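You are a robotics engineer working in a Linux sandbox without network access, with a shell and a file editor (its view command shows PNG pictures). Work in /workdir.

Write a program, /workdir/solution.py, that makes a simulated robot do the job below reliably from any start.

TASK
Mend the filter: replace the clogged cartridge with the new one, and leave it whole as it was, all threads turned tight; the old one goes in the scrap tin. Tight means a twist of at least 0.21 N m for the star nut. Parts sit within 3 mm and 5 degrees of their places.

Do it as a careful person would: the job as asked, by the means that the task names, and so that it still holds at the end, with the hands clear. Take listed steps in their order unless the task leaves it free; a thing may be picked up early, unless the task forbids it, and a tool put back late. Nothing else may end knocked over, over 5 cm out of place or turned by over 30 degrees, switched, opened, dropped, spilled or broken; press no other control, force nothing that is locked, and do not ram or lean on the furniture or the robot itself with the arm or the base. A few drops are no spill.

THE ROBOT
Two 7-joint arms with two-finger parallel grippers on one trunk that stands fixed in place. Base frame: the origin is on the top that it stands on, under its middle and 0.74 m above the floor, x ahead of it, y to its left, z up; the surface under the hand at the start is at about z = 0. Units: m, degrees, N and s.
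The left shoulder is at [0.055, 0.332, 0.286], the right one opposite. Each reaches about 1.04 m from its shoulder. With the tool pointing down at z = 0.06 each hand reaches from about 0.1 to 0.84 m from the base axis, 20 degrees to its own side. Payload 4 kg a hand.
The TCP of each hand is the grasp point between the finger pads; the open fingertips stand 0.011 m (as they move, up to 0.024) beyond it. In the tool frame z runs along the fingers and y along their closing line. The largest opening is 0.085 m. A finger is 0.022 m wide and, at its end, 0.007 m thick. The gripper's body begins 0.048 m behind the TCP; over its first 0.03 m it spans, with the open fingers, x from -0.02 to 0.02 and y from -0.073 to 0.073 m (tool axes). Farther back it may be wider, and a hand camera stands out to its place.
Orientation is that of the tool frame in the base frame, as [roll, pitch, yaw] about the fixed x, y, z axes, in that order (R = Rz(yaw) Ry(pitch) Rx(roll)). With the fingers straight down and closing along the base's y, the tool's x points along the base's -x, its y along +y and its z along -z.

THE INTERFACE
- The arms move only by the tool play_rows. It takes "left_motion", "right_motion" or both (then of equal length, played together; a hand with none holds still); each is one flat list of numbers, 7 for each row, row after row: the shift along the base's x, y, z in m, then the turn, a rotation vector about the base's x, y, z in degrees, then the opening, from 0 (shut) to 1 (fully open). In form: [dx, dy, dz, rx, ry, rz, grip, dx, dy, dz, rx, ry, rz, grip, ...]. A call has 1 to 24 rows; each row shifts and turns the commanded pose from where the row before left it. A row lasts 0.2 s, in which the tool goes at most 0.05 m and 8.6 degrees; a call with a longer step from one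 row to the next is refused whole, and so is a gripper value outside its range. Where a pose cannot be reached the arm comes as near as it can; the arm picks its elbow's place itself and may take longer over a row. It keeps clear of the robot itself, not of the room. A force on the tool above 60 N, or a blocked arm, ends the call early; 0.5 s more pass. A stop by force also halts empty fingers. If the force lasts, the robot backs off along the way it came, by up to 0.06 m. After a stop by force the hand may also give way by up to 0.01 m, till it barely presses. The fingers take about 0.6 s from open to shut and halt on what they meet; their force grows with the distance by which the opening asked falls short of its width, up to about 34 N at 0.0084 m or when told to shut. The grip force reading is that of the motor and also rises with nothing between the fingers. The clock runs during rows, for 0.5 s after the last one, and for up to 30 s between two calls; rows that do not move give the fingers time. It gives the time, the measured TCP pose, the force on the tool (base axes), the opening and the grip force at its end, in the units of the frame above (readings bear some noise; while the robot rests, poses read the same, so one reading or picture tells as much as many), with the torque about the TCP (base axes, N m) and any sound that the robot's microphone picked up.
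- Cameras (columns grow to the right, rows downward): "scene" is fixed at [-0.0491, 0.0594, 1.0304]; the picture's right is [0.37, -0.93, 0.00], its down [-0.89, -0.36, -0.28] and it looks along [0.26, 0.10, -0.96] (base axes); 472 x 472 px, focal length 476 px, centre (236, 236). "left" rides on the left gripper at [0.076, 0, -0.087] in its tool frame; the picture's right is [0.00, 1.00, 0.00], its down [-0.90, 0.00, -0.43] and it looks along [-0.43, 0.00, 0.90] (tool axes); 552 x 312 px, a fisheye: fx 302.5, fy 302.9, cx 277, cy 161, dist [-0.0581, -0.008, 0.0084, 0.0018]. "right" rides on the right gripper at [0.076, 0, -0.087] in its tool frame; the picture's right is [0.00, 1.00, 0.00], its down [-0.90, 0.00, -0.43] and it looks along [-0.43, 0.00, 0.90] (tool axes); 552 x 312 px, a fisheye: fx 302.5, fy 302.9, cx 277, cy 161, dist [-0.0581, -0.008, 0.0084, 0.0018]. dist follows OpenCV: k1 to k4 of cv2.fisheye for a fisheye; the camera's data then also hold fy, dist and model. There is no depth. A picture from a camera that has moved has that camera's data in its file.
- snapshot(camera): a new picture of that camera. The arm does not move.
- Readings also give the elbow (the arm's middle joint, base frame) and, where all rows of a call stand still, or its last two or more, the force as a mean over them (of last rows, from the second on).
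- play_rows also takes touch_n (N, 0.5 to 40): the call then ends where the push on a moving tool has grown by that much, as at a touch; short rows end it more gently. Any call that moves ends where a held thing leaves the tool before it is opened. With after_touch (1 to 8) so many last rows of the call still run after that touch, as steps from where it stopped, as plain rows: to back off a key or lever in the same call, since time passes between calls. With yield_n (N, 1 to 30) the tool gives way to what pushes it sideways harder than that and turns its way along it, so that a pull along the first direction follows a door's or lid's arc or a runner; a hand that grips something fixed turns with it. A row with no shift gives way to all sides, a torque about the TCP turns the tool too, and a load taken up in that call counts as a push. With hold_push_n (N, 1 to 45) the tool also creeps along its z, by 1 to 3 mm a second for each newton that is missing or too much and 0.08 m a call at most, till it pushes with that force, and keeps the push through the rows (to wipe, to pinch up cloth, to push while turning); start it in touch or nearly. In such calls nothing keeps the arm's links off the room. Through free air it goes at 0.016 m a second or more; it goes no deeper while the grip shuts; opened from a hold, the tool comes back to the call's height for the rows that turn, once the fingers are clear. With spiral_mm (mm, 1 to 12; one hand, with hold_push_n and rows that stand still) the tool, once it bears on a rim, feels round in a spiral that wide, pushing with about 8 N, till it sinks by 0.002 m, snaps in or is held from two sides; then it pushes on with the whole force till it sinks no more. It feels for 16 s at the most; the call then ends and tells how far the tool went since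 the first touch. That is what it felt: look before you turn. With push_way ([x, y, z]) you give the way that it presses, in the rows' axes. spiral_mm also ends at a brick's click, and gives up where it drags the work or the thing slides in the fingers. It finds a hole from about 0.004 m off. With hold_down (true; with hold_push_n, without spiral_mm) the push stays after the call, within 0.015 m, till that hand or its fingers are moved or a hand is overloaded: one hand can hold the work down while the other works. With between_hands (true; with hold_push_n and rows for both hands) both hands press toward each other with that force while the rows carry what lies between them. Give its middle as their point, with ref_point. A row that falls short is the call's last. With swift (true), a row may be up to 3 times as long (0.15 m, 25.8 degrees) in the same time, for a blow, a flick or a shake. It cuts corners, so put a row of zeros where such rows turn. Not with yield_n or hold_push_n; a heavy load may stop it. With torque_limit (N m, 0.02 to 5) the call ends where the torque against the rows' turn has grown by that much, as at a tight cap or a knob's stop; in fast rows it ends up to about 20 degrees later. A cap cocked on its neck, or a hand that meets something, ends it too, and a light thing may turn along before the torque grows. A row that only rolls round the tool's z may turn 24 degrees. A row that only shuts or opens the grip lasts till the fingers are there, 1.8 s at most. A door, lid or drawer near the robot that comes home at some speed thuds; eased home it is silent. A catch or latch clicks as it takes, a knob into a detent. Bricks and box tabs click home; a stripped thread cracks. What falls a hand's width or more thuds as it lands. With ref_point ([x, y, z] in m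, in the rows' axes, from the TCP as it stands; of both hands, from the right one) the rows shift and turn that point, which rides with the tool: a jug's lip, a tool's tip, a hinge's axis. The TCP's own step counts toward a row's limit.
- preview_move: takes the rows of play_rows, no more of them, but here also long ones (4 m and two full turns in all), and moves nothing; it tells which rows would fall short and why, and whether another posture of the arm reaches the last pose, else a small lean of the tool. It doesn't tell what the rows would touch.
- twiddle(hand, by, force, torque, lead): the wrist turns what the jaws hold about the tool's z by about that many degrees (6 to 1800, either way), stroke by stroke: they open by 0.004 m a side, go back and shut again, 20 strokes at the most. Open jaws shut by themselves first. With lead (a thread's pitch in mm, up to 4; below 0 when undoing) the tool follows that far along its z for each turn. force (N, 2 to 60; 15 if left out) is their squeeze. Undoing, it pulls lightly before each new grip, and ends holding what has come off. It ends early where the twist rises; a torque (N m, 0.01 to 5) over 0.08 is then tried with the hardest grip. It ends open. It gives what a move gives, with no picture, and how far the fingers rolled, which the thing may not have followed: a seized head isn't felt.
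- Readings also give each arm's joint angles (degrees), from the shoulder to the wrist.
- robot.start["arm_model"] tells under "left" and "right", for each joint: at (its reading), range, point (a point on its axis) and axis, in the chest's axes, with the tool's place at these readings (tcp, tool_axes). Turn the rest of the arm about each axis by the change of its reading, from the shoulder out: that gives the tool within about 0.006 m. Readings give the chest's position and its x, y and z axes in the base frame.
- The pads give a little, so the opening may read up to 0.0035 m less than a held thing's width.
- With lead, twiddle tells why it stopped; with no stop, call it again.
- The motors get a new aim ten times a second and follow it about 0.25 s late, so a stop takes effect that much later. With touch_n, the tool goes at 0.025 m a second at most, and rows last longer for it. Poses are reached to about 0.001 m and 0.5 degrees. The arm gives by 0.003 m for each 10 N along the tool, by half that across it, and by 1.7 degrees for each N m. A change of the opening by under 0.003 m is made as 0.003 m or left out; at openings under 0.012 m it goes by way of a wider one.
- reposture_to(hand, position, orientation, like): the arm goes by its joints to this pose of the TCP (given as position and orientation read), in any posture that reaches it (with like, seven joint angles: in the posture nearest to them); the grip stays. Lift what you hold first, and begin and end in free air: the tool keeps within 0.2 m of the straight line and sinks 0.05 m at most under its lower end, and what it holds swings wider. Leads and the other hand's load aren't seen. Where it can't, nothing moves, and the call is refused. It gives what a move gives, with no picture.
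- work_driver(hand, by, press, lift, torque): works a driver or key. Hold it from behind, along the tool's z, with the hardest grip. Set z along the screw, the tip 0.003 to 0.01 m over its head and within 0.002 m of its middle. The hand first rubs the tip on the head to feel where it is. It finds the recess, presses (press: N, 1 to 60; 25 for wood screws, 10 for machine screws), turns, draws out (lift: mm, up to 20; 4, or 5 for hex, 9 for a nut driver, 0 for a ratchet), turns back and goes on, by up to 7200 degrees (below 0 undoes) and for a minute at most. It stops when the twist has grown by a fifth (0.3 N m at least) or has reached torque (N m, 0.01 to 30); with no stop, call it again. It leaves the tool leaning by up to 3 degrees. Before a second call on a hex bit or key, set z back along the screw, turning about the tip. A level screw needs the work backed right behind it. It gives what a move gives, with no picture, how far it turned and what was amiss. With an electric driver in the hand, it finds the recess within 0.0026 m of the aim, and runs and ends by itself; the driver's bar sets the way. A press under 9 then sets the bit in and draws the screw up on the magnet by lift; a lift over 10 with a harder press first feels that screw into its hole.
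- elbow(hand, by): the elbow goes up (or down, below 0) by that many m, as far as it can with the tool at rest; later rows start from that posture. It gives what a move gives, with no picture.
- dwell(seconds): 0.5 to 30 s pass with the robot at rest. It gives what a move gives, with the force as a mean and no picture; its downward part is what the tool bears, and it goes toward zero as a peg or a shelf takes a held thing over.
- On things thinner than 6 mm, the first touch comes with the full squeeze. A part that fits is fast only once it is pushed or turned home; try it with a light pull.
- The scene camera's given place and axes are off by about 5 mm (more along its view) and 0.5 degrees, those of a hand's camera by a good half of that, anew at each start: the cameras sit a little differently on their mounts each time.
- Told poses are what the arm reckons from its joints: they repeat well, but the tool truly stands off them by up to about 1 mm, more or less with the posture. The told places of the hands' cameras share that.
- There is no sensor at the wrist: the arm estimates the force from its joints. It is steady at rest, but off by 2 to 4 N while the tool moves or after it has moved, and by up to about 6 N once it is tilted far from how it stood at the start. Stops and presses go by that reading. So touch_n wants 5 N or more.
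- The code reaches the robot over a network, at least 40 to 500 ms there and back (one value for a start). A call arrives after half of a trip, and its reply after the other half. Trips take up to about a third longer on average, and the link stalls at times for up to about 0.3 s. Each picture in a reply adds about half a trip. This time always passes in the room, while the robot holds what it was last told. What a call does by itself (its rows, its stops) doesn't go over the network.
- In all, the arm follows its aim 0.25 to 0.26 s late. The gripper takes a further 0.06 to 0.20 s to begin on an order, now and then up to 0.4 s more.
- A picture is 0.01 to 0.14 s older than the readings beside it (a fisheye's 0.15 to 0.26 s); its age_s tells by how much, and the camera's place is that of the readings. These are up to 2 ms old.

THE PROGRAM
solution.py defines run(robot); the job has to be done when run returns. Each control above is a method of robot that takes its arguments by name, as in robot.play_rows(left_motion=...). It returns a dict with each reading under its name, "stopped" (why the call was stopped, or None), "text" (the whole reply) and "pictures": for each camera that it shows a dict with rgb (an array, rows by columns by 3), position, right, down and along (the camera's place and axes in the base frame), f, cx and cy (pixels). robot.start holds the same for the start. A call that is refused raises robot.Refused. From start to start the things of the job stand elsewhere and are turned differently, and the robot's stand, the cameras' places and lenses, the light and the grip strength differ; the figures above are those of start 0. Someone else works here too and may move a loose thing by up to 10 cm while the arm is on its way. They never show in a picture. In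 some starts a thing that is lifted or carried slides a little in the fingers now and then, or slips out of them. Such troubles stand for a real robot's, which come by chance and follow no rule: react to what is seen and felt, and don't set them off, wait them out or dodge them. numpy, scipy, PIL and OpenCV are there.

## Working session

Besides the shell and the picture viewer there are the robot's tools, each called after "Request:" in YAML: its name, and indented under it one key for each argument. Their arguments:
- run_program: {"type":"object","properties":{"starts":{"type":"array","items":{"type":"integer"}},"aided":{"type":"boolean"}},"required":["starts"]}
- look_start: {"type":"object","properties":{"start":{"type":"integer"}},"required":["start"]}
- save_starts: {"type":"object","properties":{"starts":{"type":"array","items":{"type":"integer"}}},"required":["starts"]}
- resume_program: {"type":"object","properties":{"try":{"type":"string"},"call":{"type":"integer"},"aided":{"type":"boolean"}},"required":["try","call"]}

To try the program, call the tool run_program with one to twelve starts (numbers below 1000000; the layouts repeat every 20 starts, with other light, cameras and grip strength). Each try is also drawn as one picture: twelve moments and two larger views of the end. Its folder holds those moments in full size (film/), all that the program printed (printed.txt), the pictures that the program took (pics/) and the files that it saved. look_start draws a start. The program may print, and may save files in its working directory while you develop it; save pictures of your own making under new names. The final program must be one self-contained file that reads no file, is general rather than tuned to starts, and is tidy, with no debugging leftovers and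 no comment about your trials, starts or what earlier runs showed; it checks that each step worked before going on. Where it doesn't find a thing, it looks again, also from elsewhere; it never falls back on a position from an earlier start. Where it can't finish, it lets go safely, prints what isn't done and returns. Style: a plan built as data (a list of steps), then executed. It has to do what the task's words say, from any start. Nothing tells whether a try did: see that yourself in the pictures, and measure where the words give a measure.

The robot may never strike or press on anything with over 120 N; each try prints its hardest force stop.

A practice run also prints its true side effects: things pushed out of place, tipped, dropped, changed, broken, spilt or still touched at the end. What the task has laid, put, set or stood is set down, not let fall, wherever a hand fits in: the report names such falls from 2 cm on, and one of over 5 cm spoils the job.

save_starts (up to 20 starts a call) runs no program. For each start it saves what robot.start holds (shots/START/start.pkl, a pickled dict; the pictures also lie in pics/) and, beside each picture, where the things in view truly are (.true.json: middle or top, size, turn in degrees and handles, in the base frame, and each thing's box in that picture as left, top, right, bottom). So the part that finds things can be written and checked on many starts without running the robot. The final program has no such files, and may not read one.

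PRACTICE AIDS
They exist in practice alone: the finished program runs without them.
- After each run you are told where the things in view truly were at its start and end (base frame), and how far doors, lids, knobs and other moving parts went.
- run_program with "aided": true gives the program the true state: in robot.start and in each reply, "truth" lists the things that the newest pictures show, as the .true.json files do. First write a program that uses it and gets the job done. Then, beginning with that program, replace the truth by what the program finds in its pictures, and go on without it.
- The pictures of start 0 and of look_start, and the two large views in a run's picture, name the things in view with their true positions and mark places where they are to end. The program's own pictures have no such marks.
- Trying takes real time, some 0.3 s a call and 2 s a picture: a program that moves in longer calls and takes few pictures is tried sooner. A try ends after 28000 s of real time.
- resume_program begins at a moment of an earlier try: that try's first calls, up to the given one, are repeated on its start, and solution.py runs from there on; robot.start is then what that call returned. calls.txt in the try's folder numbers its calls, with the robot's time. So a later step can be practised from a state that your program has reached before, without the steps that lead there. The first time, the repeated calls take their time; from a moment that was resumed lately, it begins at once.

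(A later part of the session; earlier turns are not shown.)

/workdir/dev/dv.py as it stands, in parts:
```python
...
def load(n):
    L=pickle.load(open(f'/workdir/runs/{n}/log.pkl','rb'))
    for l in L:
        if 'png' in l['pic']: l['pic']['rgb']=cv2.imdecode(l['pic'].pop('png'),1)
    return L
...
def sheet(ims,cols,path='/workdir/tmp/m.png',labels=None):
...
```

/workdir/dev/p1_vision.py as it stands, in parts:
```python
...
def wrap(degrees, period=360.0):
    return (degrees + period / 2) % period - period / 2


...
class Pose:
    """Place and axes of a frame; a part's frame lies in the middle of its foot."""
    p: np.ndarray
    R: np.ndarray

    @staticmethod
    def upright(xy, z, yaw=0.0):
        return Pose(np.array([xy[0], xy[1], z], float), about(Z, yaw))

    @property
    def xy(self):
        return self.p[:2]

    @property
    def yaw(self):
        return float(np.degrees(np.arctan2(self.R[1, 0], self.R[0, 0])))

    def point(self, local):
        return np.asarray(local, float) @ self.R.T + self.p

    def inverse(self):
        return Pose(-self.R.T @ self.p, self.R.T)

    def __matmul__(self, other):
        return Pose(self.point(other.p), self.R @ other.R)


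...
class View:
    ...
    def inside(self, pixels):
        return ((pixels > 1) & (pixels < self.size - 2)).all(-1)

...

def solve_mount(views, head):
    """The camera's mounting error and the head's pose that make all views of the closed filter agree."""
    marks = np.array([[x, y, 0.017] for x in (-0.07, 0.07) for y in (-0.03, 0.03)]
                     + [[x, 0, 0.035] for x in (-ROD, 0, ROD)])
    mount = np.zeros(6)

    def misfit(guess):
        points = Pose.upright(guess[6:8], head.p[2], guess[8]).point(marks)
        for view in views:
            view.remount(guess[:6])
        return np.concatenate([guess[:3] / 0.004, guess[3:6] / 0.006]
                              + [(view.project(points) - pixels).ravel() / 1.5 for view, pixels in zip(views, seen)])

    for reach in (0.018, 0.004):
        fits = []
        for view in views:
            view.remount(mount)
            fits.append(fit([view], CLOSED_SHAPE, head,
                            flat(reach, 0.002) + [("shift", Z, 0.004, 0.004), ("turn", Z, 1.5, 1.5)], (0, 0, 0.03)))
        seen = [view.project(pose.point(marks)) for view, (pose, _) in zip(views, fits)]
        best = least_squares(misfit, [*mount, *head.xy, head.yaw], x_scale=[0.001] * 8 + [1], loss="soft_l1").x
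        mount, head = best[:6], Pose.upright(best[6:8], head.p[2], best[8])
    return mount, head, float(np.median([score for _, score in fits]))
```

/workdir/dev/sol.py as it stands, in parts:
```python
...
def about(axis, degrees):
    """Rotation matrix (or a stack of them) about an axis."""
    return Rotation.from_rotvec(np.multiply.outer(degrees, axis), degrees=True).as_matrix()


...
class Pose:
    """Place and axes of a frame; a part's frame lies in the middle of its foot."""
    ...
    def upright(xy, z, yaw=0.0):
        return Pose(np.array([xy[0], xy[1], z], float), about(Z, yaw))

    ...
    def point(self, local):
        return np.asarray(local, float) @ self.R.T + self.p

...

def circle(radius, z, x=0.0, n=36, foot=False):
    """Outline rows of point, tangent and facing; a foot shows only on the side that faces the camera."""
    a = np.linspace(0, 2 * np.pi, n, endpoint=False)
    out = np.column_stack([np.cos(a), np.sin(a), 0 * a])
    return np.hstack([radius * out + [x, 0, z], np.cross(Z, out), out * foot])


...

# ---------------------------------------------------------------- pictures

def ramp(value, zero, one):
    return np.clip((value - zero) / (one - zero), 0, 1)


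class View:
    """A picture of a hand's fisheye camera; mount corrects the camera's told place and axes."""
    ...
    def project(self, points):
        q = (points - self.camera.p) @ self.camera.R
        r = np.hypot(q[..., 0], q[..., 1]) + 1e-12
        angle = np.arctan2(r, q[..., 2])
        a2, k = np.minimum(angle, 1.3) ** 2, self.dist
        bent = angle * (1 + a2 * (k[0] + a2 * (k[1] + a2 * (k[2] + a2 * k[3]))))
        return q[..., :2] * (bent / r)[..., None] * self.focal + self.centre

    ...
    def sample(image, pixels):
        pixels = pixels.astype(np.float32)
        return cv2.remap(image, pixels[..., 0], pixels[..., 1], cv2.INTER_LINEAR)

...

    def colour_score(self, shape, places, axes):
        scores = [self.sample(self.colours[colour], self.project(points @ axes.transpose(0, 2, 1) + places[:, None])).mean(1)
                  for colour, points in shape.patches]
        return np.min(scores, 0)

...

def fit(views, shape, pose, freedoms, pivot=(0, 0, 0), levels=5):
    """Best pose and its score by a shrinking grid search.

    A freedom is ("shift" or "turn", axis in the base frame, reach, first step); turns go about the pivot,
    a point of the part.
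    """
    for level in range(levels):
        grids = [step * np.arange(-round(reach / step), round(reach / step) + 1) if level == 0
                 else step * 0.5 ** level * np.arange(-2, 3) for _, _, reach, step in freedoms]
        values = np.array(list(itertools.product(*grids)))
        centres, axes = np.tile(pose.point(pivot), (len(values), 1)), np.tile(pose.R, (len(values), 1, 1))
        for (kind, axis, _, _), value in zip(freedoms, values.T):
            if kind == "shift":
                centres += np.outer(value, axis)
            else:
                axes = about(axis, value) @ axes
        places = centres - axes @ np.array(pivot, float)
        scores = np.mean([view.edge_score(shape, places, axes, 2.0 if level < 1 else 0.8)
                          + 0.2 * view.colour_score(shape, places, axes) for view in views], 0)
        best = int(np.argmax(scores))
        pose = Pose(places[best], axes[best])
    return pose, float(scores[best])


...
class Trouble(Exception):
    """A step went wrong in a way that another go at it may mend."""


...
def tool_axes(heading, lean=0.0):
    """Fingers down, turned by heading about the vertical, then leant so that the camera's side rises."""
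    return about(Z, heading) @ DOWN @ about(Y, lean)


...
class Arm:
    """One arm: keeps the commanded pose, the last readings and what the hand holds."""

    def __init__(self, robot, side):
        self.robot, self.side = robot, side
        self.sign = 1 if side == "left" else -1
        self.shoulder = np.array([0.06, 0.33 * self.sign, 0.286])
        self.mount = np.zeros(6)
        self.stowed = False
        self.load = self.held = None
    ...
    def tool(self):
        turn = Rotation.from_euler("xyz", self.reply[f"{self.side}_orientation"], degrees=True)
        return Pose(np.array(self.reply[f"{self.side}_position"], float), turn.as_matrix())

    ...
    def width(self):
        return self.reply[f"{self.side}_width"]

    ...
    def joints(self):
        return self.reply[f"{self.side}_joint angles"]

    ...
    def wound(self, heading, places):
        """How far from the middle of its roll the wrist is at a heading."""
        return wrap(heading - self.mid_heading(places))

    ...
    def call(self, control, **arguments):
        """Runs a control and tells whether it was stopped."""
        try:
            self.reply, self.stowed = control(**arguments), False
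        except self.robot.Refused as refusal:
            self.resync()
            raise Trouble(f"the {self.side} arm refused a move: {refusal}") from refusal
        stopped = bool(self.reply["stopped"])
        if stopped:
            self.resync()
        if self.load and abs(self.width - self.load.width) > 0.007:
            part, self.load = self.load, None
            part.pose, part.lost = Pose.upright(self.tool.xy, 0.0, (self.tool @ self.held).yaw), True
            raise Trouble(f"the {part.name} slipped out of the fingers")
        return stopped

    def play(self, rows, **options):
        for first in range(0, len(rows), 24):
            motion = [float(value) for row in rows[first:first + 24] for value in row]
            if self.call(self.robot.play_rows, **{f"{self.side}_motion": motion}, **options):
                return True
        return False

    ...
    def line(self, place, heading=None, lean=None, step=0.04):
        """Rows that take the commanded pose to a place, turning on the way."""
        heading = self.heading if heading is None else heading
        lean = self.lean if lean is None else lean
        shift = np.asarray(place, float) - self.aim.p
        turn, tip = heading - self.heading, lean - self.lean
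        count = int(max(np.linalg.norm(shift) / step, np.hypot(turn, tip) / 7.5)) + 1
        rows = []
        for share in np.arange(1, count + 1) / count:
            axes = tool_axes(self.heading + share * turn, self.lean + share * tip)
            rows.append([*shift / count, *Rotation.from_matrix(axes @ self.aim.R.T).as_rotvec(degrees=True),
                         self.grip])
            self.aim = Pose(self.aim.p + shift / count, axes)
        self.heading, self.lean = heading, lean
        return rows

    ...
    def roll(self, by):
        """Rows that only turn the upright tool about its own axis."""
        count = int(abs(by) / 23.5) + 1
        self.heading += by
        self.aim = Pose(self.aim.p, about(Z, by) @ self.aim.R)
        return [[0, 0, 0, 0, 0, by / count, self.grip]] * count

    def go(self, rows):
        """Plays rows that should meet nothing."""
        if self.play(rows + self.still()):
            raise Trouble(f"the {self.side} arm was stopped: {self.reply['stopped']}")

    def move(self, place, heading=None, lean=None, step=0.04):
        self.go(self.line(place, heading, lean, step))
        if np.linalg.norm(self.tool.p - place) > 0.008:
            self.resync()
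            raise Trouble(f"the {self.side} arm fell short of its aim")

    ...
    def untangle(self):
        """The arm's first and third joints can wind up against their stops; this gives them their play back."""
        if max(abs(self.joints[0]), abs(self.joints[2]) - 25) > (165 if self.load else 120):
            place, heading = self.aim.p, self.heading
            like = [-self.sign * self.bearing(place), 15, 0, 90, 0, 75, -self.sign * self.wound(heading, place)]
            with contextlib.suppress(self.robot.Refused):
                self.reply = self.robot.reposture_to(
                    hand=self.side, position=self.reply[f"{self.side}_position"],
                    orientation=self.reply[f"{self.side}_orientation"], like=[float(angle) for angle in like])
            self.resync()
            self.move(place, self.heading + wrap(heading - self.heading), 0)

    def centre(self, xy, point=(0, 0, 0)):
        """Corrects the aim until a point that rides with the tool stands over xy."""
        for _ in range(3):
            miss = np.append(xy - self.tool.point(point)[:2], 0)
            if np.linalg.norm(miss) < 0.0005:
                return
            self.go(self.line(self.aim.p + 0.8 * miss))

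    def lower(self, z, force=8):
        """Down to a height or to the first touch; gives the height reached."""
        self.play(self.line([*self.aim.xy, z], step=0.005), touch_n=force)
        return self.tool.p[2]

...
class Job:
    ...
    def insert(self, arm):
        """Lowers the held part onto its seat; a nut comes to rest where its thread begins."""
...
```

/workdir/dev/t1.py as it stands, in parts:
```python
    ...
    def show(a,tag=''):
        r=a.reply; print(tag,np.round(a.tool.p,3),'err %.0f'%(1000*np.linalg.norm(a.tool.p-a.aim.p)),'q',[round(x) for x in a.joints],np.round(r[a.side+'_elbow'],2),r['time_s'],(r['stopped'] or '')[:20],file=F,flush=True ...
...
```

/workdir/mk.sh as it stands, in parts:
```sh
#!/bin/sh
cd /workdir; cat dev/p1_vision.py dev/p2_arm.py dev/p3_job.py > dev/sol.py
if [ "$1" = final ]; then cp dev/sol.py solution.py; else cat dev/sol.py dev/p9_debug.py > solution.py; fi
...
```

View /workdir/tmp/m.png

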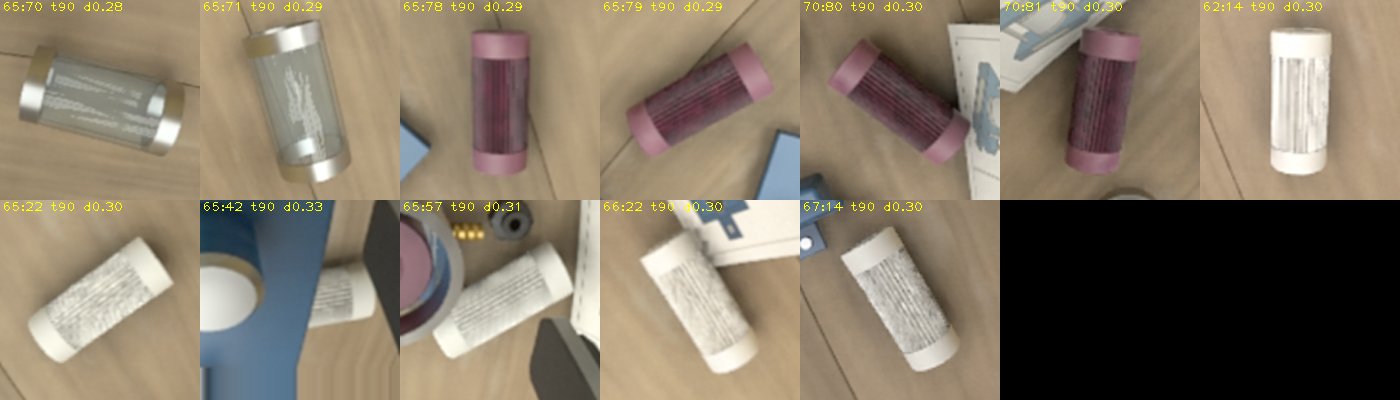

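```bash
cd /workdir/dev; cp p1_vision.py v1_p1.py; cp p2_arm.py v1_p2.py; cp p3_job.py v1_p3.py; cp sol.py sol_v1.py; python - <<'E'
s=open('p1_vision.py').read()
a=s.index('def circle('); b=s.index('# ---------------------------------------------------------------- pictures')
s=s[:a]+'''UP, SIDE, UNDER = 90, 0, -90   # which way a face looks, as the elevation of its normal


def outline(points, out, faces):
    """Rows of point, tangent and the normals of the one or two faces that meet there."""
    normals = [np.cos(angle) * out + np.sin(angle) * Z for angle in np.radians([faces[0], faces[-1]])]
    return np.hstack([points, np.cross(Z, out), *normals])


def circle(radius, z, faces=(UP,), x=0.0, n=36):
    out = about(Z, np.arange(n) * 360 / n) @ X
    return outline(radius * out + [x, 0, z], out, faces)


def rectangle(length, width, z, faces=(UP,), spacing=0.007):
    sides = [(half * out + s * span * np.cross(Z, out) + z * Z, out)
             for axis, half, span in ((X, length / 2, width), (Y, width / 2, length)) for out in (axis, -axis)
             for s in np.linspace(-0.42, 0.42, round(span / spacing))]
    return outline(*map(np.array, zip(*sides)), faces)


def flank(radius, low, high, n):
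    """Rows of signed radius and height along both sides of a cylinder, whose outline moves with the eye."""
    return np.array(list(itertools.product((-radius, radius), np.linspace(low, high, n))))


def patch(colour, *outlines):
    return colour, np.vstack(outlines)


class Shape:
    """What a thing looks like: its outlines, and patches of points with the colour that they show."""

    def __init__(self, height, outlines, patches, flanks=np.empty((0, 2))):
        self.middle = height / 2 * Z
        self.edges, self.patches, self.flanks = np.vstack(outlines), patches, flanks
        self.oblong = not len(flanks)


def tube_shape(colour, height, radius, bore, cap):
    ends = [circle(r, z, faces, n=n) for z, end in ((height, UP), (0, UNDER))
            for r, faces, n in ((radius, (end, SIDE), 36), (bore, (end,), 24))]
    seams = [circle(radius, z, (SIDE,), n=18) for z in (cap, height - cap)]
    paint = [circle((radius + bore) / 2, z, (end,), n=8) for z, end in ((height, UP), (0, UNDER))]
    paint += [circle(radius, share * height, (SIDE,), n=6) for share in (0.2, 0.5, 0.8)]
    return Shape(height, ends + seams, [patch(colour, *paint)], flank(radius, 0.003, height - 0.003, 16))


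ROD = 0.058   # from the filter's middle to each of its threaded rods
NUT_SHAPE = Shape(0.018, [circle(0.014, 0.0178, (UP, SIDE)), circle(0.004, 0.018, n=18),
                          circle(0.0139, 0.006, (SIDE, UNDER)), circle(0.0088, 0.0, (-45, UNDER), n=24),
                          circle(0.004, 0.0, (UNDER,), n=18)],
                  [patch("black", circle(0.009, 0.012, (UP, UNDER), n=8), circle(0.009, 0.012, (SIDE,), n=6))],
                  np.vstack([flank(0.0142, 0.008, 0.016, 4), flank(0.0088, 0.001, 0.003, 2)]))
PLATE = [rectangle(0.143, 0.061, 0.0165), circle(0.0118, 0.0356, n=24)]
PLATE_PAINT = patch("blue", rectangle(0.08, 0.048, 0.017, spacing=0.025))
HEAD_SHAPE = Shape(0.037, PLATE + [circle(0.0052, 0.017, x=x, n=14) for x in (-ROD, ROD)], [PLATE_PAINT])
CLOSED_SHAPE = Shape(0.037, PLATE + [circle(r, 0.035, x=x, n=18) for x in (-ROD, ROD) for r in (0.004, 0.014)],
                     [PLATE_PAINT, patch("black", *[circle(0.009, 0.035, x=x, n=4) for x in (-ROD, ROD)])])
SLEEVE_SHAPE = tube_shape("grey", 0.11, 0.0292, 0.0248, 0.015)
NEW_SHAPE, OLD_SHAPE = (tube_shape(colour, 0.097, 0.0196, 0.0076, 0.016) for colour in ("white", "purple"))
TIN_SHAPE = Shape(0.04, [rectangle(0.1565, 0.1265, 0.04)],
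                  [patch("grey", rectangle(0.14, 0.11, 0.04, spacing=0.04)),
                   patch("wood", rectangle(0.2, 0.17, 0.02, spacing=0.05))])


'''+s[b:]
a=s.index('    def colour_score('); b=s.index('def fit(')
s=s[:a]+'''    def eyes(self, places, axes):
        """The camera's place in the frame of each pose."""
        return np.einsum("ni,nij->nj", self.camera.p - places, axes)

    @staticmethod
    def facing(rows, eyes):
        """For each eye and each row of an outline, the cosine under which the better of its faces is seen."""
        heights = [eyes @ normals.T - (normals * rows[:, :3]).sum(1) for normals in (rows[:, 6:9], rows[:, 9:])]
        return np.maximum(*heights) / np.linalg.norm(eyes - rows[:, :3].mean(0), axis=1, keepdims=True)

    def colour_score(self, shape, places, axes):
        scores = []
        for colour, rows in shape.patches:
            shown = ramp(self.facing(rows, self.eyes(places, axes)), 0.3, 0.9)
            pixels = self.project(rows[:, :3] @ axes.transpose(0, 2, 1) + places[:, None])
            scores.append((self.sample(self.colours[colour], pixels) * shown).sum(1) / (shown.sum(1) + 1e-6))
        return np.min(scores, 0)

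    def edge_score(self, shape, places, axes, blur):
        """For each pose, how well the picture's edges run along those of the shape's outlines that show."""
        eyes, (radii, heights) = self.eyes(places, axes), shape.flanks.T
        across = np.cross(Z, eyes)[:, None]
        aside = np.linalg.norm(across, axis=2) + 1e-9
        flanks = across * (radii / aside)[..., None] + np.outer(heights, Z)
        local = np.hstack([np.tile(shape.edges[:, :3], (len(eyes), 1, 1)), flanks])
        tangents = np.vstack([shape.edges[:, 3:6], np.tile(Z, (len(radii), 1))])
        shown = np.hstack([ramp(self.facing(shape.edges, eyes), 0, 0.15),
                           aside / np.hypot(aside, eyes[:, 2:] - heights)])
        points = local @ axes.transpose(0, 2, 1) + places[:, None]
        pixels = self.project(points)
        run = self.project(points + 1e-4 * tangents @ axes.transpose(0, 2, 1)) - pixels
        du, dv = run[..., 0], run[..., 1]
        edges = self.sample(self.edges[blur], pixels)
        agree = (edges[..., 0] * (dv * dv - du * du) - edges[..., 1] * 2 * du * dv) / (du * du + dv * dv + 1e-12)
        return (agree * shown).sum(1) / (shown.sum(1) + 1e-6)


'''+s[b:]
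open('p1_vision.py','w').write(s)
E
cat > ../tmp/ev1.py <<'E'
# scores and errors of the local fit for upright parts: old against new model
import sys,glob,importlib.util; sys.path.insert(0,'/workdir/dev')
import sol_v1 as O
ns={}; exec(open('/workdir/dev/p1_vision.py').read(),ns)
from dv import load,tr,np
import collections
K={'star nut':'NUT_SHAPE','filter head':'HEAD_SHAPE','clear sleeve':'SLEEVE_SHAPE','clogged cartridge':'OLD_SHAPE','new cartridge':'NEW_SHAPE'}
S=collections.defaultdict(list)
for n in sys.argv[1:]:
    for i,l in enumerate(load(n)):
        tag=l['tag'][-1]
        if tag not in('approach','take','check_hold','set_down','tighten'): continue
        T=[t for t in l['truth'] if t['name'] in K and np.linalg.norm(np.array(t['centre'][:2])-l['p'][:2])<0.025 and t['tilt']<8]
        if not T: continue
        t=max(T,key=lambda t:t['foot_top_z'][1]); c=np.array(t['centre']); h=l['p'][2]-t['foot_top_z'][1]
        key=(t['name'],'hold' if tag=='check_hold' else 'far' if h>0.1 else 'near' if h>0.03 else 'grasp','on' if t['foot_top_z'][0]>0.02 and tag!='check_hold' else '')
        r=[]
        for M in (O.__dict__,ns):
            v=M['View'](l['pic'],l['mount']); p0=M['Pose'].upright(c,t['foot_top_z'][0],t['yaw'])
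            p,s=M['fit']([v],M[K[t['name']]],p0,M['flat'](0.006)); r+=[s,1000*np.linalg.norm(p.xy-c[:2])]
        S[key].append(r)
for k in sorted(S):
    a=np.array(S[k]); print('%-38s n%3d old %.2f min %.2f e %.1f/%.1f | new %.2f min %.2f e %.1f/%.1f'%(' '.join(k),len(a),*[x for j in(0,2) for x in(a[:,j].mean(),a[:,j].min(),a[:,j+1].mean(),a[:,j+1].max())]))
E
time python ../tmp/ev1.py 017_start40 017_start41 017_start42 017_start43 017_start47 017_start48 017_start50 017_start52
```

```text
clear sleeve far                       n 18 old 0.88 min 0.83 e 1.4/2.7 | new 0.83 min 0.78 e 1.5/2.8
clear sleeve far on                    n  8 old 0.87 min 0.83 e 1.0/2.4 | new 0.81 min 0.77 e 1.0/2.5
clear sleeve grasp                     n  8 old 0.82 min 0.79 e 0.9/1.7 | new 0.71 min 0.68 e 0.9/1.7
clear sleeve grasp on                  n  8 old 0.73 min 0.67 e 0.8/1.8 | new 0.62 min 0.57 e 0.8/1.9
clear sleeve hold                      n 31 old 0.75 min 0.67 e 0.9/1.9 | new 0.66 min 0.60 e 0.9/1.9
clear sleeve near                      n  8 old 0.85 min 0.82 e 1.0/2.0 | new 0.76 min 0.72 e 0.9/1.8
clear sleeve near on                   n  8 old 0.83 min 0.78 e 0.8/1.7 | new 0.73 min 0.69 e 0.7/1.6
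clogged cartridge far                  n  8 old 0.86 min 0.84 e 1.2/1.8 | new 0.85 min 0.83 e 1.1/1.8
clogged cartridge far on               n 11 old 0.81 min 0.74 e 1.2/2.4 | new 0.81 min 0.76 e 1.2/2.3
clogged cartridge grasp on             n  8 old 0.67 min 0.59 e 1.1/1.9 | new 0.67 min 0.54 e 1.0/2.2
clogged cartridge hold                 n 14 old 0.74 min 0.69 e 1.0/3.0 | new 0.71 min 0.66 e 1.0/3.0
clogged cartridge near on              n 11 old 0.74 min 0.70 e 1.0/1.9 | new 0.77 min 0.74 e 1.0/1.8
filter head far                        n 17 old 0.82 min 0.80 e 1.3/2.4 | new 0.82 min 0.80 e 1.3/2.4
filter head far on                     n  8 old 0.70 min 0.68 e 0.9/1.8 | new 0.70 min 0.68 e 0.9/1.8
filter head grasp                      n  9 old 0.64 min 0.60 e 0.7/1.7 | new 0.64 min 0.60 e 0.7/1.7
filter head grasp on                   n  8 old 0.62 min 0.59 e 0.7/1.4 | new 0.62 min 0.59 e 0.7/1.4
filter head hold                       n 32 old 0.65 min 0.56 e 0.6/1.7 | new 0.65 min 0.56 e 0.6/1.7
filter head near                       n  9 old 0.78 min 0.76 e 0.8/2.1 | new 0.78 min 0.76 e 0.8/2.1
filter head near on                    n  8 old 0.69 min 0.66 e 0.6/1.4 | new 0.69 min 0.66 e 0.6/1.4
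new cartridge far                      n  8 old 0.82 min 0.79 e 1.4/1.8 | new 0.80 min 0.77 e 1.3/1.8
new cartridge grasp                    n  8 old 0.74 min 0.70 e 0.9/1.4 | new 0.62 min 0.55 e 0.8/1.4
new cartridge hold                     n 16 old 0.69 min 0.60 e 0.7/1.2 | new 0.62 min 0.57 e 0.7/1.4
new cartridge near                     n  8 old 0.76 min 0.72 e 0.9/1.4 | new 0.70 min 0.67 e 0.8/1.3
star nut far                           n 32 old 0.69 min 0.64 e 1.6/3.1 | new 0.69 min 0.64 e 1.4/2.7
star nut far on                        n 16 old 0.63 min 0.59 e 1.1/2.4 | new 0.65 min 0.59 e 1.0/2.3
star nut grasp                         n 16 old 0.74 min 0.62 e 1.0/2.0 | new 0.71 min 0.62 e 0.9/1.9
star nut grasp on                      n 48 old 0.66 min 0.58 e 0.6/1.8 | new 0.69 min 0.58 e 0.6/1.5
star nut hold                          n 65 old 0.76 min 0.62 e 0.8/1.8 | new 0.77 min 0.67 e 0.7/1.7
star nut near                          n 16 old 0.76 min 0.72 e 0.9/1.7 | new 0.73 min 0.70 e 0.9/1.9
star nut near on                       n 16 old 0.65 min 0.58 e 0.8/1.7 | new 0.68 min 0.64 e 0.8/1.8
real	0m37.164s
user	0m35.518s
sys	0m1.254s
```

```bash
cd /workdir/dev; grep -h "  land" ../runs/017_*/log.txt | awk '{print $2}' | sort -n | awk '{a[NR]=$1} END{print NR,a[1],a[int(NR*.1)],a[int(NR*.5)],a[int(NR*.9)],a[NR]}'; python - <<'E'
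from dv import *
L=load('017_start40'); ims=[]
t=[t for t in L[0]['truth']+L[1]['truth'] if t['name']=='filter head'][0]; F=Pose.upright(t['centre'],0,90)
for i,l in enumerate(L):
    if l['mount'].any() and l['hand']=='right' and l['tag'][-1]=='approach' and np.linalg.norm(l['p'][:2]-F.xy)<0.01 and l['p'][2]>0.3: last=i
for i,z in ((last,0.016),(last,0.032)):
    l=L[i]; v=View(l['pic'],l['mount'])
    g=np.mgrid[-0.08:0.08:0.0004,-0.11:0.11:0.0004].transpose(1,2,0)[...,::-1]
    P=F.point(np.dstack([g,np.full(g.shape[:2],z)])); im=v.sample(l['pic']['rgb'],v.project(P)); im=(255*(im/255.)**0.7).astype(np.uint8)
    for x in np.arange(-0.1,0.101,0.02): u=int((x+0.11)/0.0004); cv2.line(im,(u,0),(u,400),(255,255,0),1)
    for y in np.arange(-0.06,0.061,0.02): u=int((y+0.08)/0.0004); cv2.line(im,(0,u),(550,u),(255,255,0),1)
    ims.append(im)
sheet(ims,2); print(last)
E
```

```text
119 -5.3 -0.2 4.2 6.2 18.7
34
```

View /workdir/tmp/m.png

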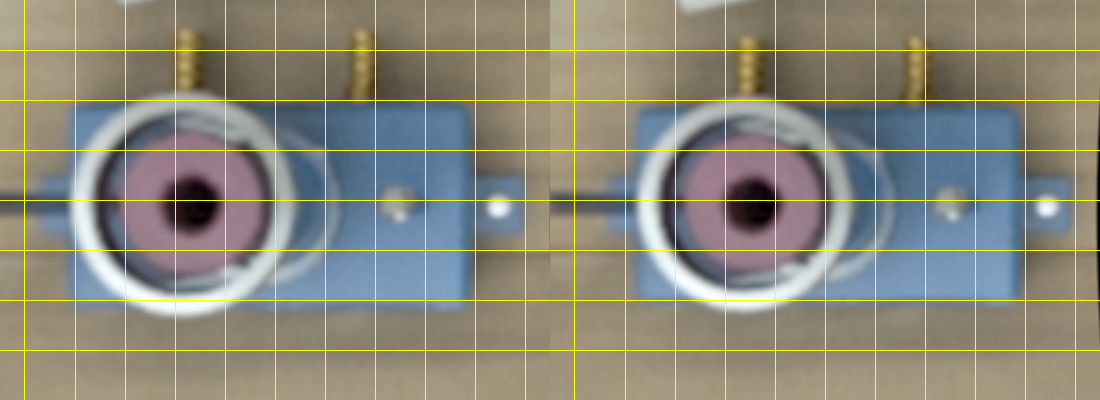

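```bash
cd /workdir/dev; grep -h -B4 "  land -[2-9]" ../runs/017_*/log.txt | grep "insert\|land" | cut -c1-60 | head; python - <<'E'
s=open('p1_vision.py').read()
s=s.replace('''    @property
    def yaw(self):
        return float(np.degrees(np.arctan2(self.R[1, 0], self.R[0, 0])))
''','''    @property
    def yaw(self):
        return float(np.degrees(np.arctan2(-self.R[0, 1], self.R[1, 1])))

    @property
    def tilt(self):
        return float(np.degrees(np.arccos(np.clip(self.R[2, 2], -1, 1))))
''')
a=s.index('def fit('); b=s.index('def solve_mount')
s=s[:a]+'''def fit(views, shape, pose, freedoms, pivot=None):
    """Best pose and its score by a shrinking grid search.

    A freedom is ("shift" or "turn", axis in the base frame, reach, first step); turns go about the pivot,
    a point of the part, or else about its middle.
    """
    pivot = shape.middle if pivot is None else pivot
    for level in range(5):
        grids = [step * np.arange(-round(reach / step), round(reach / step) + 1) if level == 0
                 else step * 0.5 ** level * np.arange(-2, 3) for _, _, reach, step in freedoms]
        values = np.array(list(itertools.product(*grids)))
        centres, axes = np.tile(pose.point(pivot), (len(values), 1)), np.tile(pose.R, (len(values), 1, 1))
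        for (kind, axis, _, _), value in zip(freedoms, values.T):
            if kind == "shift":
                centres += np.outer(value, axis)
            else:
                axes = about(axis, value) @ axes
        places = centres - axes @ pivot
        scores = np.mean([view.edge_score(shape, places, axes, 2.0 if level < 1 else 0.8)
                          + 0.2 * view.colour_score(shape, places, axes) for view in views], 0)
        best = int(np.argmax(scores))
        pose = Pose(places[best], axes[best])
    return pose, float(scores[best])


def best_of(found):
    return max(found, key=lambda match: match[1], default=(None, 0.0))


def flat(reach, step=0.0015, swing=0):
    """The freedoms of a thing on a level top."""
    return [("shift", X, reach, step), ("shift", Y, reach, step)] + [("turn", Z, swing, swing / 2)] * bool(swing)


def search(view, shape, rests, low, high):
    """Where between two corners the picture may show the shape, with scores; rests are its poses at the origin."""
    middle = rests[0].point(shape.middle)
    step = (5 if shape.oblong else 2.3) * (view.camera.p[2] - 2 * middle[2] + rests[0].p[2]) / view.focal[0]
    grid = np.mgrid[low[0]:high[0]:step, low[1]:high[1]:step, 0:1].reshape(3, -1).T
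    grid = grid[view.inside(view.project(grid + middle))]
    rough = []
    for rest, first in itertools.product(rests, range(0, len(grid), 8000)):
        places = grid[first:first + 8000] + rest.p
        axes = np.tile(rest.R, (len(places), 1, 1))
        colour = view.colour_score(shape, places, axes)
        keep = np.flatnonzero(colour > 0.35)
        if len(keep):
            scores = view.edge_score(shape, places[keep], axes[keep], 2.0) + 0.3 * colour[keep]
            rough += [(scores[i], Pose(places[keep[i]], rest.R)) for i in np.argsort(-scores)[:40]]
    seeds = []
    for _, pose in sorted(rough, key=lambda entry: -entry[0]):
        if len(seeds) < 6 and all(np.linalg.norm(pose.point(shape.middle) - seed.point(shape.middle)) > 0.02
                                  for seed in seeds):
            seeds.append(pose)
    return [fit([view], shape, seed, flat(2 * step, step / 2, 180 / len(rests) * (len(rests) > 1)))
            for seed in seeds]


'''+s[b:]
s=s.replace('''            fits.append(fit([view], CLOSED_SHAPE, head,
                            flat(reach, 0.002) + [("shift", Z, 0.004, 0.004), ("turn", Z, 1.5, 1.5)], (0, 0, 0.03)))''','''            fits.append(fit([view], CLOSED_SHAPE, head,
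                            flat(reach, 0.002) + [("shift", Z, 0.004, 0.004), ("turn", Z, 1.5, 1.5)]))''')
open('p1_vision.py','w').write(s)
E
cat > p2_arm.py <<'E'


# ---------------------------------------------------------------- arms

class Trouble(Exception):
    """A step went wrong in a way that another go at it may mend."""


DOWN = np.diag([-1.0, 1.0, -1.0])
STROKE = 0.085   # widest opening of the jaws
TIP = 0.024      # how far the shut fingertips stand beyond the TCP
PAD = 0.012      # how far the spot of the pads that grips stands beyond the TCP
CLEAR = 0.2      # height above which a hand's load clears the filter
NEAR, OVER, HIGH = 0.25, 0.31, 0.42   # TCP heights for a close, a plain and a wide view of the bench
STEEP = (-50, 40)                     # the two leans, a quarter turn apart, at which a hand still clears the bench
UPPER_ARM, FOREARM, HAND = 0.42, 0.3145, 0.309


def unit(vectors):
    return vectors / (np.linalg.norm(vectors, axis=-1, keepdims=True) + 1e-12)


def tool_axes(heading, lean=0.0):
    """Fingers down, turned by heading about the vertical, then leant so that the camera's side rises."""
    return about(Z, heading) @ DOWN @ about(Y, lean)


def upright_lean(axes):
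    """The lean at which a part that has these axes in the tool frame stands upright."""
    return float(np.degrees(np.arctan2(axes[0, 2], -axes[2, 2])))


def rest_tilts(upright):
    """The tilts in which a part can be set down when it would stand at that lean, the least first."""
    return [tilt for tilt in (0, 90, 180) if STEEP[0] - 10 < upright - np.sign(upright) * tilt < STEEP[1] + 10]


def hand_balls(opening):
    """Middles and radii of balls that cover the fingers, the camera and the wrist, in the tool frame."""
    half = opening / 2
    slices = [(0.011, half + 0.008, 0.02), (0.011, half + 0.014, 0.0), (0.018, half + 0.028, -0.022),
              (0.02, 0.073, -0.048), (0.02, 0.035, -0.048), (0.02, 0.0, -0.048), (0.02, 0.073, -0.08)]
    fingers = [(sx * x, sy * y, z, 0) for x, y, z in slices for sx in (-1, 1) for sy in (-1, 1)]
    camera = [(x, side * y, z, radius) for side in (-1, 1)
              for x, y, z, radius in ((0.076, 0.008, -0.1, 0.023), (0.065, 0.028, -0.162, 0.025))]
    wrist = [(0, 0, z, 0.043) for z in np.arange(-0.11, -0.35, -0.03)]
    return np.array(fingers + camera + wrist + [(-0.035, 0, -0.104, 0.031)])


class Arm:
    """One arm: keeps the commanded pose, the last readings and what the hand holds."""

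    def __init__(self, robot, side):
        self.robot, self.side = robot, side
        self.sign = 1 if side == "left" else -1
        self.shoulder = np.array([0.06, 0.33 * self.sign, 0.286])
        self.mount = np.zeros(6)
        self.stowed = False
        self.load = self.held = None   # the part in the hand, and its pose in the tool frame
        self.reply = robot.start
        self.grip = min(self.width / STROKE, 1.0)
        self.resync()

    @property
    def tool(self):
        turn = Rotation.from_euler("xyz", self.reply[f"{self.side}_orientation"], degrees=True)
        return Pose(np.array(self.reply[f"{self.side}_position"], float), turn.as_matrix())

    @property
    def width(self):
        return self.reply[f"{self.side}_width"]

    @property
    def joints(self):
        return self.reply[f"{self.side}_joint angles"]

    @property
    def cruise(self):
        """The least height of the TCP for going across the bench."""
        return CLEAR + self.held.point(self.load.hull)[:, 2].max() if self.load else NEAR

    def resync(self):
        self.aim = self.tool
        rough = self.mid_heading(self.aim.p) - self.sign * self.joints[6]
        self.heading = rough + wrap(self.aim.yaw - rough)
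        self.lean = upright_lean(self.aim.R.T)

    # ------------------------------------------------------------ reach

    def bearing(self, places):
        way = np.asarray(places)[..., :2] - self.shoulder[:2]
        return np.degrees(np.arctan2(way[..., 1], way[..., 0]))

    def mid_heading(self, places):
        """The heading at which the wrist is in the middle of its roll: the camera looks towards the shoulder."""
        return self.bearing(places) + 180 * self.sign

    def wound(self, heading, places):
        """How far from the middle of its roll the wrist is at a heading."""
        return wrap(heading - self.mid_heading(places))

    def reserve(self, places, axes):
        """The reserve of reach with the elbow up; below 0 where a joint would be at its end."""
        way = places - HAND * axes[:, 2] - self.shoulder
        span = np.linalg.norm(way, axis=-1, keepdims=True)
        side, ahead = unit(np.cross(Z, way)), way / span
        share = np.clip((UPPER_ARM ** 2 + span ** 2 - FOREARM ** 2) / (2 * UPPER_ARM * span), -1, 1)
        forearm = unit(way - UPPER_ARM * (share * ahead + np.sqrt(1 - share ** 2) * np.cross(ahead, side)))
        hinge = unit(np.cross(forearm, axes[:, 2]))
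        twist, bend, roll = np.degrees(np.arccos(np.clip(
            [(hinge * side).sum(-1), forearm @ axes[:, 2], -hinge @ axes[:, 1]], -1, 1)))
        easy = (twist < 100) & (bend > 15) & (bend < 114) & (roll < 156)
        return np.where(easy, np.minimum(span - 0.243, 0.725 - span)[..., 0], -1)

    def reach(self, places, heading, lean):
        """The least reserve on the way to TCP places: upright high above them, leaning there, and down."""
        above = places * [1, 1, 0] + OVER * Z
        way = [(above, 0), (above, lean / 2), (above, lean), (places, lean)]
        return np.min([self.reserve(at, tool_axes(heading, tip)) for at, tip in way], 0)

    # ------------------------------------------------------------ rows

    def look(self):
        return View(self.robot.snapshot(camera=self.side)["pictures"][self.side], self.mount)

    def call(self, control, **arguments):
        """Runs a control and tells whether it was stopped."""
        try:
            self.reply, self.stowed = control(**arguments), False
        except self.robot.Refused as refusal:
            self.resync()
            raise Trouble(f"the {self.side} arm refused a move: {refusal}") from refusal
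        stopped = bool(self.reply["stopped"])
        if stopped:
            self.resync()
        if self.load and abs(self.width - self.load.width) > 0.007:
            part, self.load = self.load, None
            part.pose, part.lost = Pose.upright(self.tool.xy, 0.0, (self.tool @ self.held).yaw), True
            raise Trouble(f"the {part.name} slipped out of the fingers")
        return stopped

    def play(self, rows, **options):
        for first in range(0, len(rows), 24):
            motion = [float(value) for row in rows[first:first + 24] for value in row]
            if self.call(self.robot.play_rows, **{f"{self.side}_motion": motion}, **options):
                return True
        return False

    def still(self, count=1):
        return [[0, 0, 0, 0, 0, 0, self.grip]] * count

    def jaws(self, opening):
        self.grip = min(opening / STROKE, 1.0)
        return self.still()

    def line(self, place, heading=None, lean=None, step=0.04):
        """Rows that take the commanded pose to a place, turning on the way."""
        heading = self.heading if heading is None else heading
        lean = self.lean if lean is None else lean
        shift = np.asarray(place, float) - self.aim.p
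        turn, tip = heading - self.heading, lean - self.lean
        count = int(max(np.linalg.norm(shift) / step, np.hypot(turn, tip) / 7.0)) + 1
        rows = []
        for share in np.arange(1, count + 1) / count:
            axes = tool_axes(self.heading + share * turn, self.lean + share * tip)
            rows.append([*shift / count, *Rotation.from_matrix(axes @ self.aim.R.T).as_rotvec(degrees=True),
                         self.grip])
            self.aim = Pose(self.aim.p + shift / count, axes)
        self.heading, self.lean = heading, lean
        return rows

    def rise(self, by, step=0.04):
        return self.line(self.aim.p + by * Z, step=step)

    def roll(self, by):
        """Rows that only turn the upright tool about its own axis."""
        count = int(abs(by) / 23.5) + 1
        self.heading += by
        self.aim = Pose(self.aim.p, about(Z, by) @ self.aim.R)
        return [[0, 0, 0, 0, 0, by / count, self.grip]] * count

    def go(self, rows):
        """Plays rows that should meet nothing."""
        if self.play(rows + self.still()):
            raise Trouble(f"the {self.side} arm was stopped: {self.reply['stopped']}")

    # ------------------------------------------------------------ moves

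    def move(self, place, heading=None, lean=None, step=0.04):
        """Goes to a pose through free air, and makes up for what the arm falls short."""
        heading = self.heading if heading is None else heading
        lean = self.lean if lean is None else lean
        for allowed in (0.002, 0.002, 0.005):
            self.go(self.line(place, heading, lean, step))
            if np.linalg.norm(self.reply[f"{self.side}_contact_force"]) > 15:
                self.resync()
                raise Trouble(f"the {self.side} hand met something on its way")
            miss = self.tool.inverse() @ self.aim
            if np.linalg.norm(miss.p) + 0.05 * Rotation.from_matrix(miss.R).magnitude() < allowed:
                return
            self.resync()
        raise Trouble(f"the {self.side} arm fell short of its aim")

    def lift(self, z=0.0):
        """Goes straight up to a height, at least that for cruising, and stands the tool upright there."""
        rows, by = [], max(z, self.cruise) - self.aim.p[2]
        if by > 0.002:
            rows += self.rise(by, 0.03)
        if abs(self.lean) > 3:
            rows += self.line(self.aim.p, lean=0)
        if rows:
            self.go(rows)

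    def travel(self, xy, heading, z=0.0):
        """Up, then across with the tool upright, and gently with a load."""
        self.lift()
        self.untangle()
        self.move(np.array([*xy, max(z, self.cruise)]), self.mid_heading(xy) + self.wound(heading, xy), 0,
                  0.022 if self.load else 0.04)
        self.untangle()

    def untangle(self):
        """The arm's first and third joints can wind up against their stops; this gives them their play back."""
        if max(abs(self.joints[0]), abs(self.joints[2]) - 25) > (165 if self.load else 120):
            place, heading = self.aim.p, self.heading
            like = [-self.sign * self.bearing(place), 15, 0, 90, 0, 75, -self.sign * self.wound(heading, place)]
            self.lift(self.cruise + 0.05)
            with contextlib.suppress(self.robot.Refused):
                self.reply = self.robot.reposture_to(
                    hand=self.side, position=self.reply[f"{self.side}_position"],
                    orientation=self.reply[f"{self.side}_orientation"], like=[float(angle) for angle in like])
            self.resync()
            self.move(place, self.heading + wrap(heading - self.heading), 0)

    def centre(self, xy, point=(0, 0, 0)):
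        """Corrects the aim until a point that rides with the tool stands over xy."""
        for _ in range(3):
            miss = np.append(xy - self.tool.point(point)[:2], 0)
            if np.linalg.norm(miss) < 0.0005:
                return
            self.go(self.line(self.aim.p + 0.8 * miss))

    def lower(self, z, force=8):
        """Down to a height or to the first touch; gives the height reached."""
        self.play(self.line([*self.aim.xy, z], step=0.005), touch_n=force)
        return self.tool.p[2]

    def stow(self):
        if not self.stowed:
            xy = (0.27, 0.46 * self.sign)
            self.travel(xy, self.mid_heading(xy), HIGH)
            self.stowed = True

    # ------------------------------------------------------------ the load

    def lean_for(self, tilt):
        upright = upright_lean(self.held.R)
        return float(np.clip(upright - np.sign(upright) * tilt, STEEP[0] - 2, STEEP[1] + 5))

    def sole(self, axes):
        """From the TCP of a tool with these axes to the spot that the load would rest on."""
        return axes @ self.held.point(self.load.shape.middle) - self.load.depth(axes @ self.held.R) * Z

    def check_hold(self):
        """Measures how the load sits between the fingers; it may have slid or tipped about their pads."""
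        view, shape, tool = self.look(), self.load.shape, self.tool
        x, y, _ = tool.R.T
        top = 2 * shape.middle
        near = fit([view], shape, tool @ self.held, [("shift", x, 0.004, 0.001), ("shift", y, 0.002, 0.001)])
        slide = [("shift", x, 0.021, 0.0015), ("shift", unit(near[0].point(top) - view.camera.p), 0.02, 0.004)]
        slid = fit([view], shape, near[0], slide)
        tipped = fit([view], shape, near[0], slide + [("turn", y, 21, 3)], top)
        pose, score = best_of([near, (slid[0], slid[1] - 0.04), (tipped[0], tipped[1] - 0.09)])
        if score > GLIMPSED:
            self.held = tool.inverse() @ pose
        return view

    def hover(self, spot, z, tilt=0):
        """Brings the load, in that tilt, down over a spot to a height."""
        lean = self.lean_for(tilt)
        place = np.array([*spot[:2], z]) - self.sole(tool_axes(self.heading, lean))
        self.go(self.line([*place[:2], self.aim.p[2]], lean=lean))
        self.move(place, step=0.025)

    def land(self, z):
        """Lowers the load towards a height; gives by how much it stays above it."""
        sole = self.sole(self.tool.R)[2]
        return self.lower(self.aim.p[2] - (self.tool.p[2] + sole - z) - 0.005) + sole - z

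    def feel_in(self):
        """Feels round for the hole under the load and presses it in lightly."""
        self.play(self.still(2), hold_push_n=8, spiral_mm=5, push_way=[0, 0, -1])
        self.resync()

    def let_go(self):
        part, self.load = self.load, None
        part.pose = self.tool @ self.held
        self.go(self.jaws(part.width + 0.012) + self.jaws(part.opening))
E
```

```text
  land 7.7
  land -5.3
insert ['right'] #399 1040s
  land -5.0
insert ['right'] #442 1347s
  land -5.2
```

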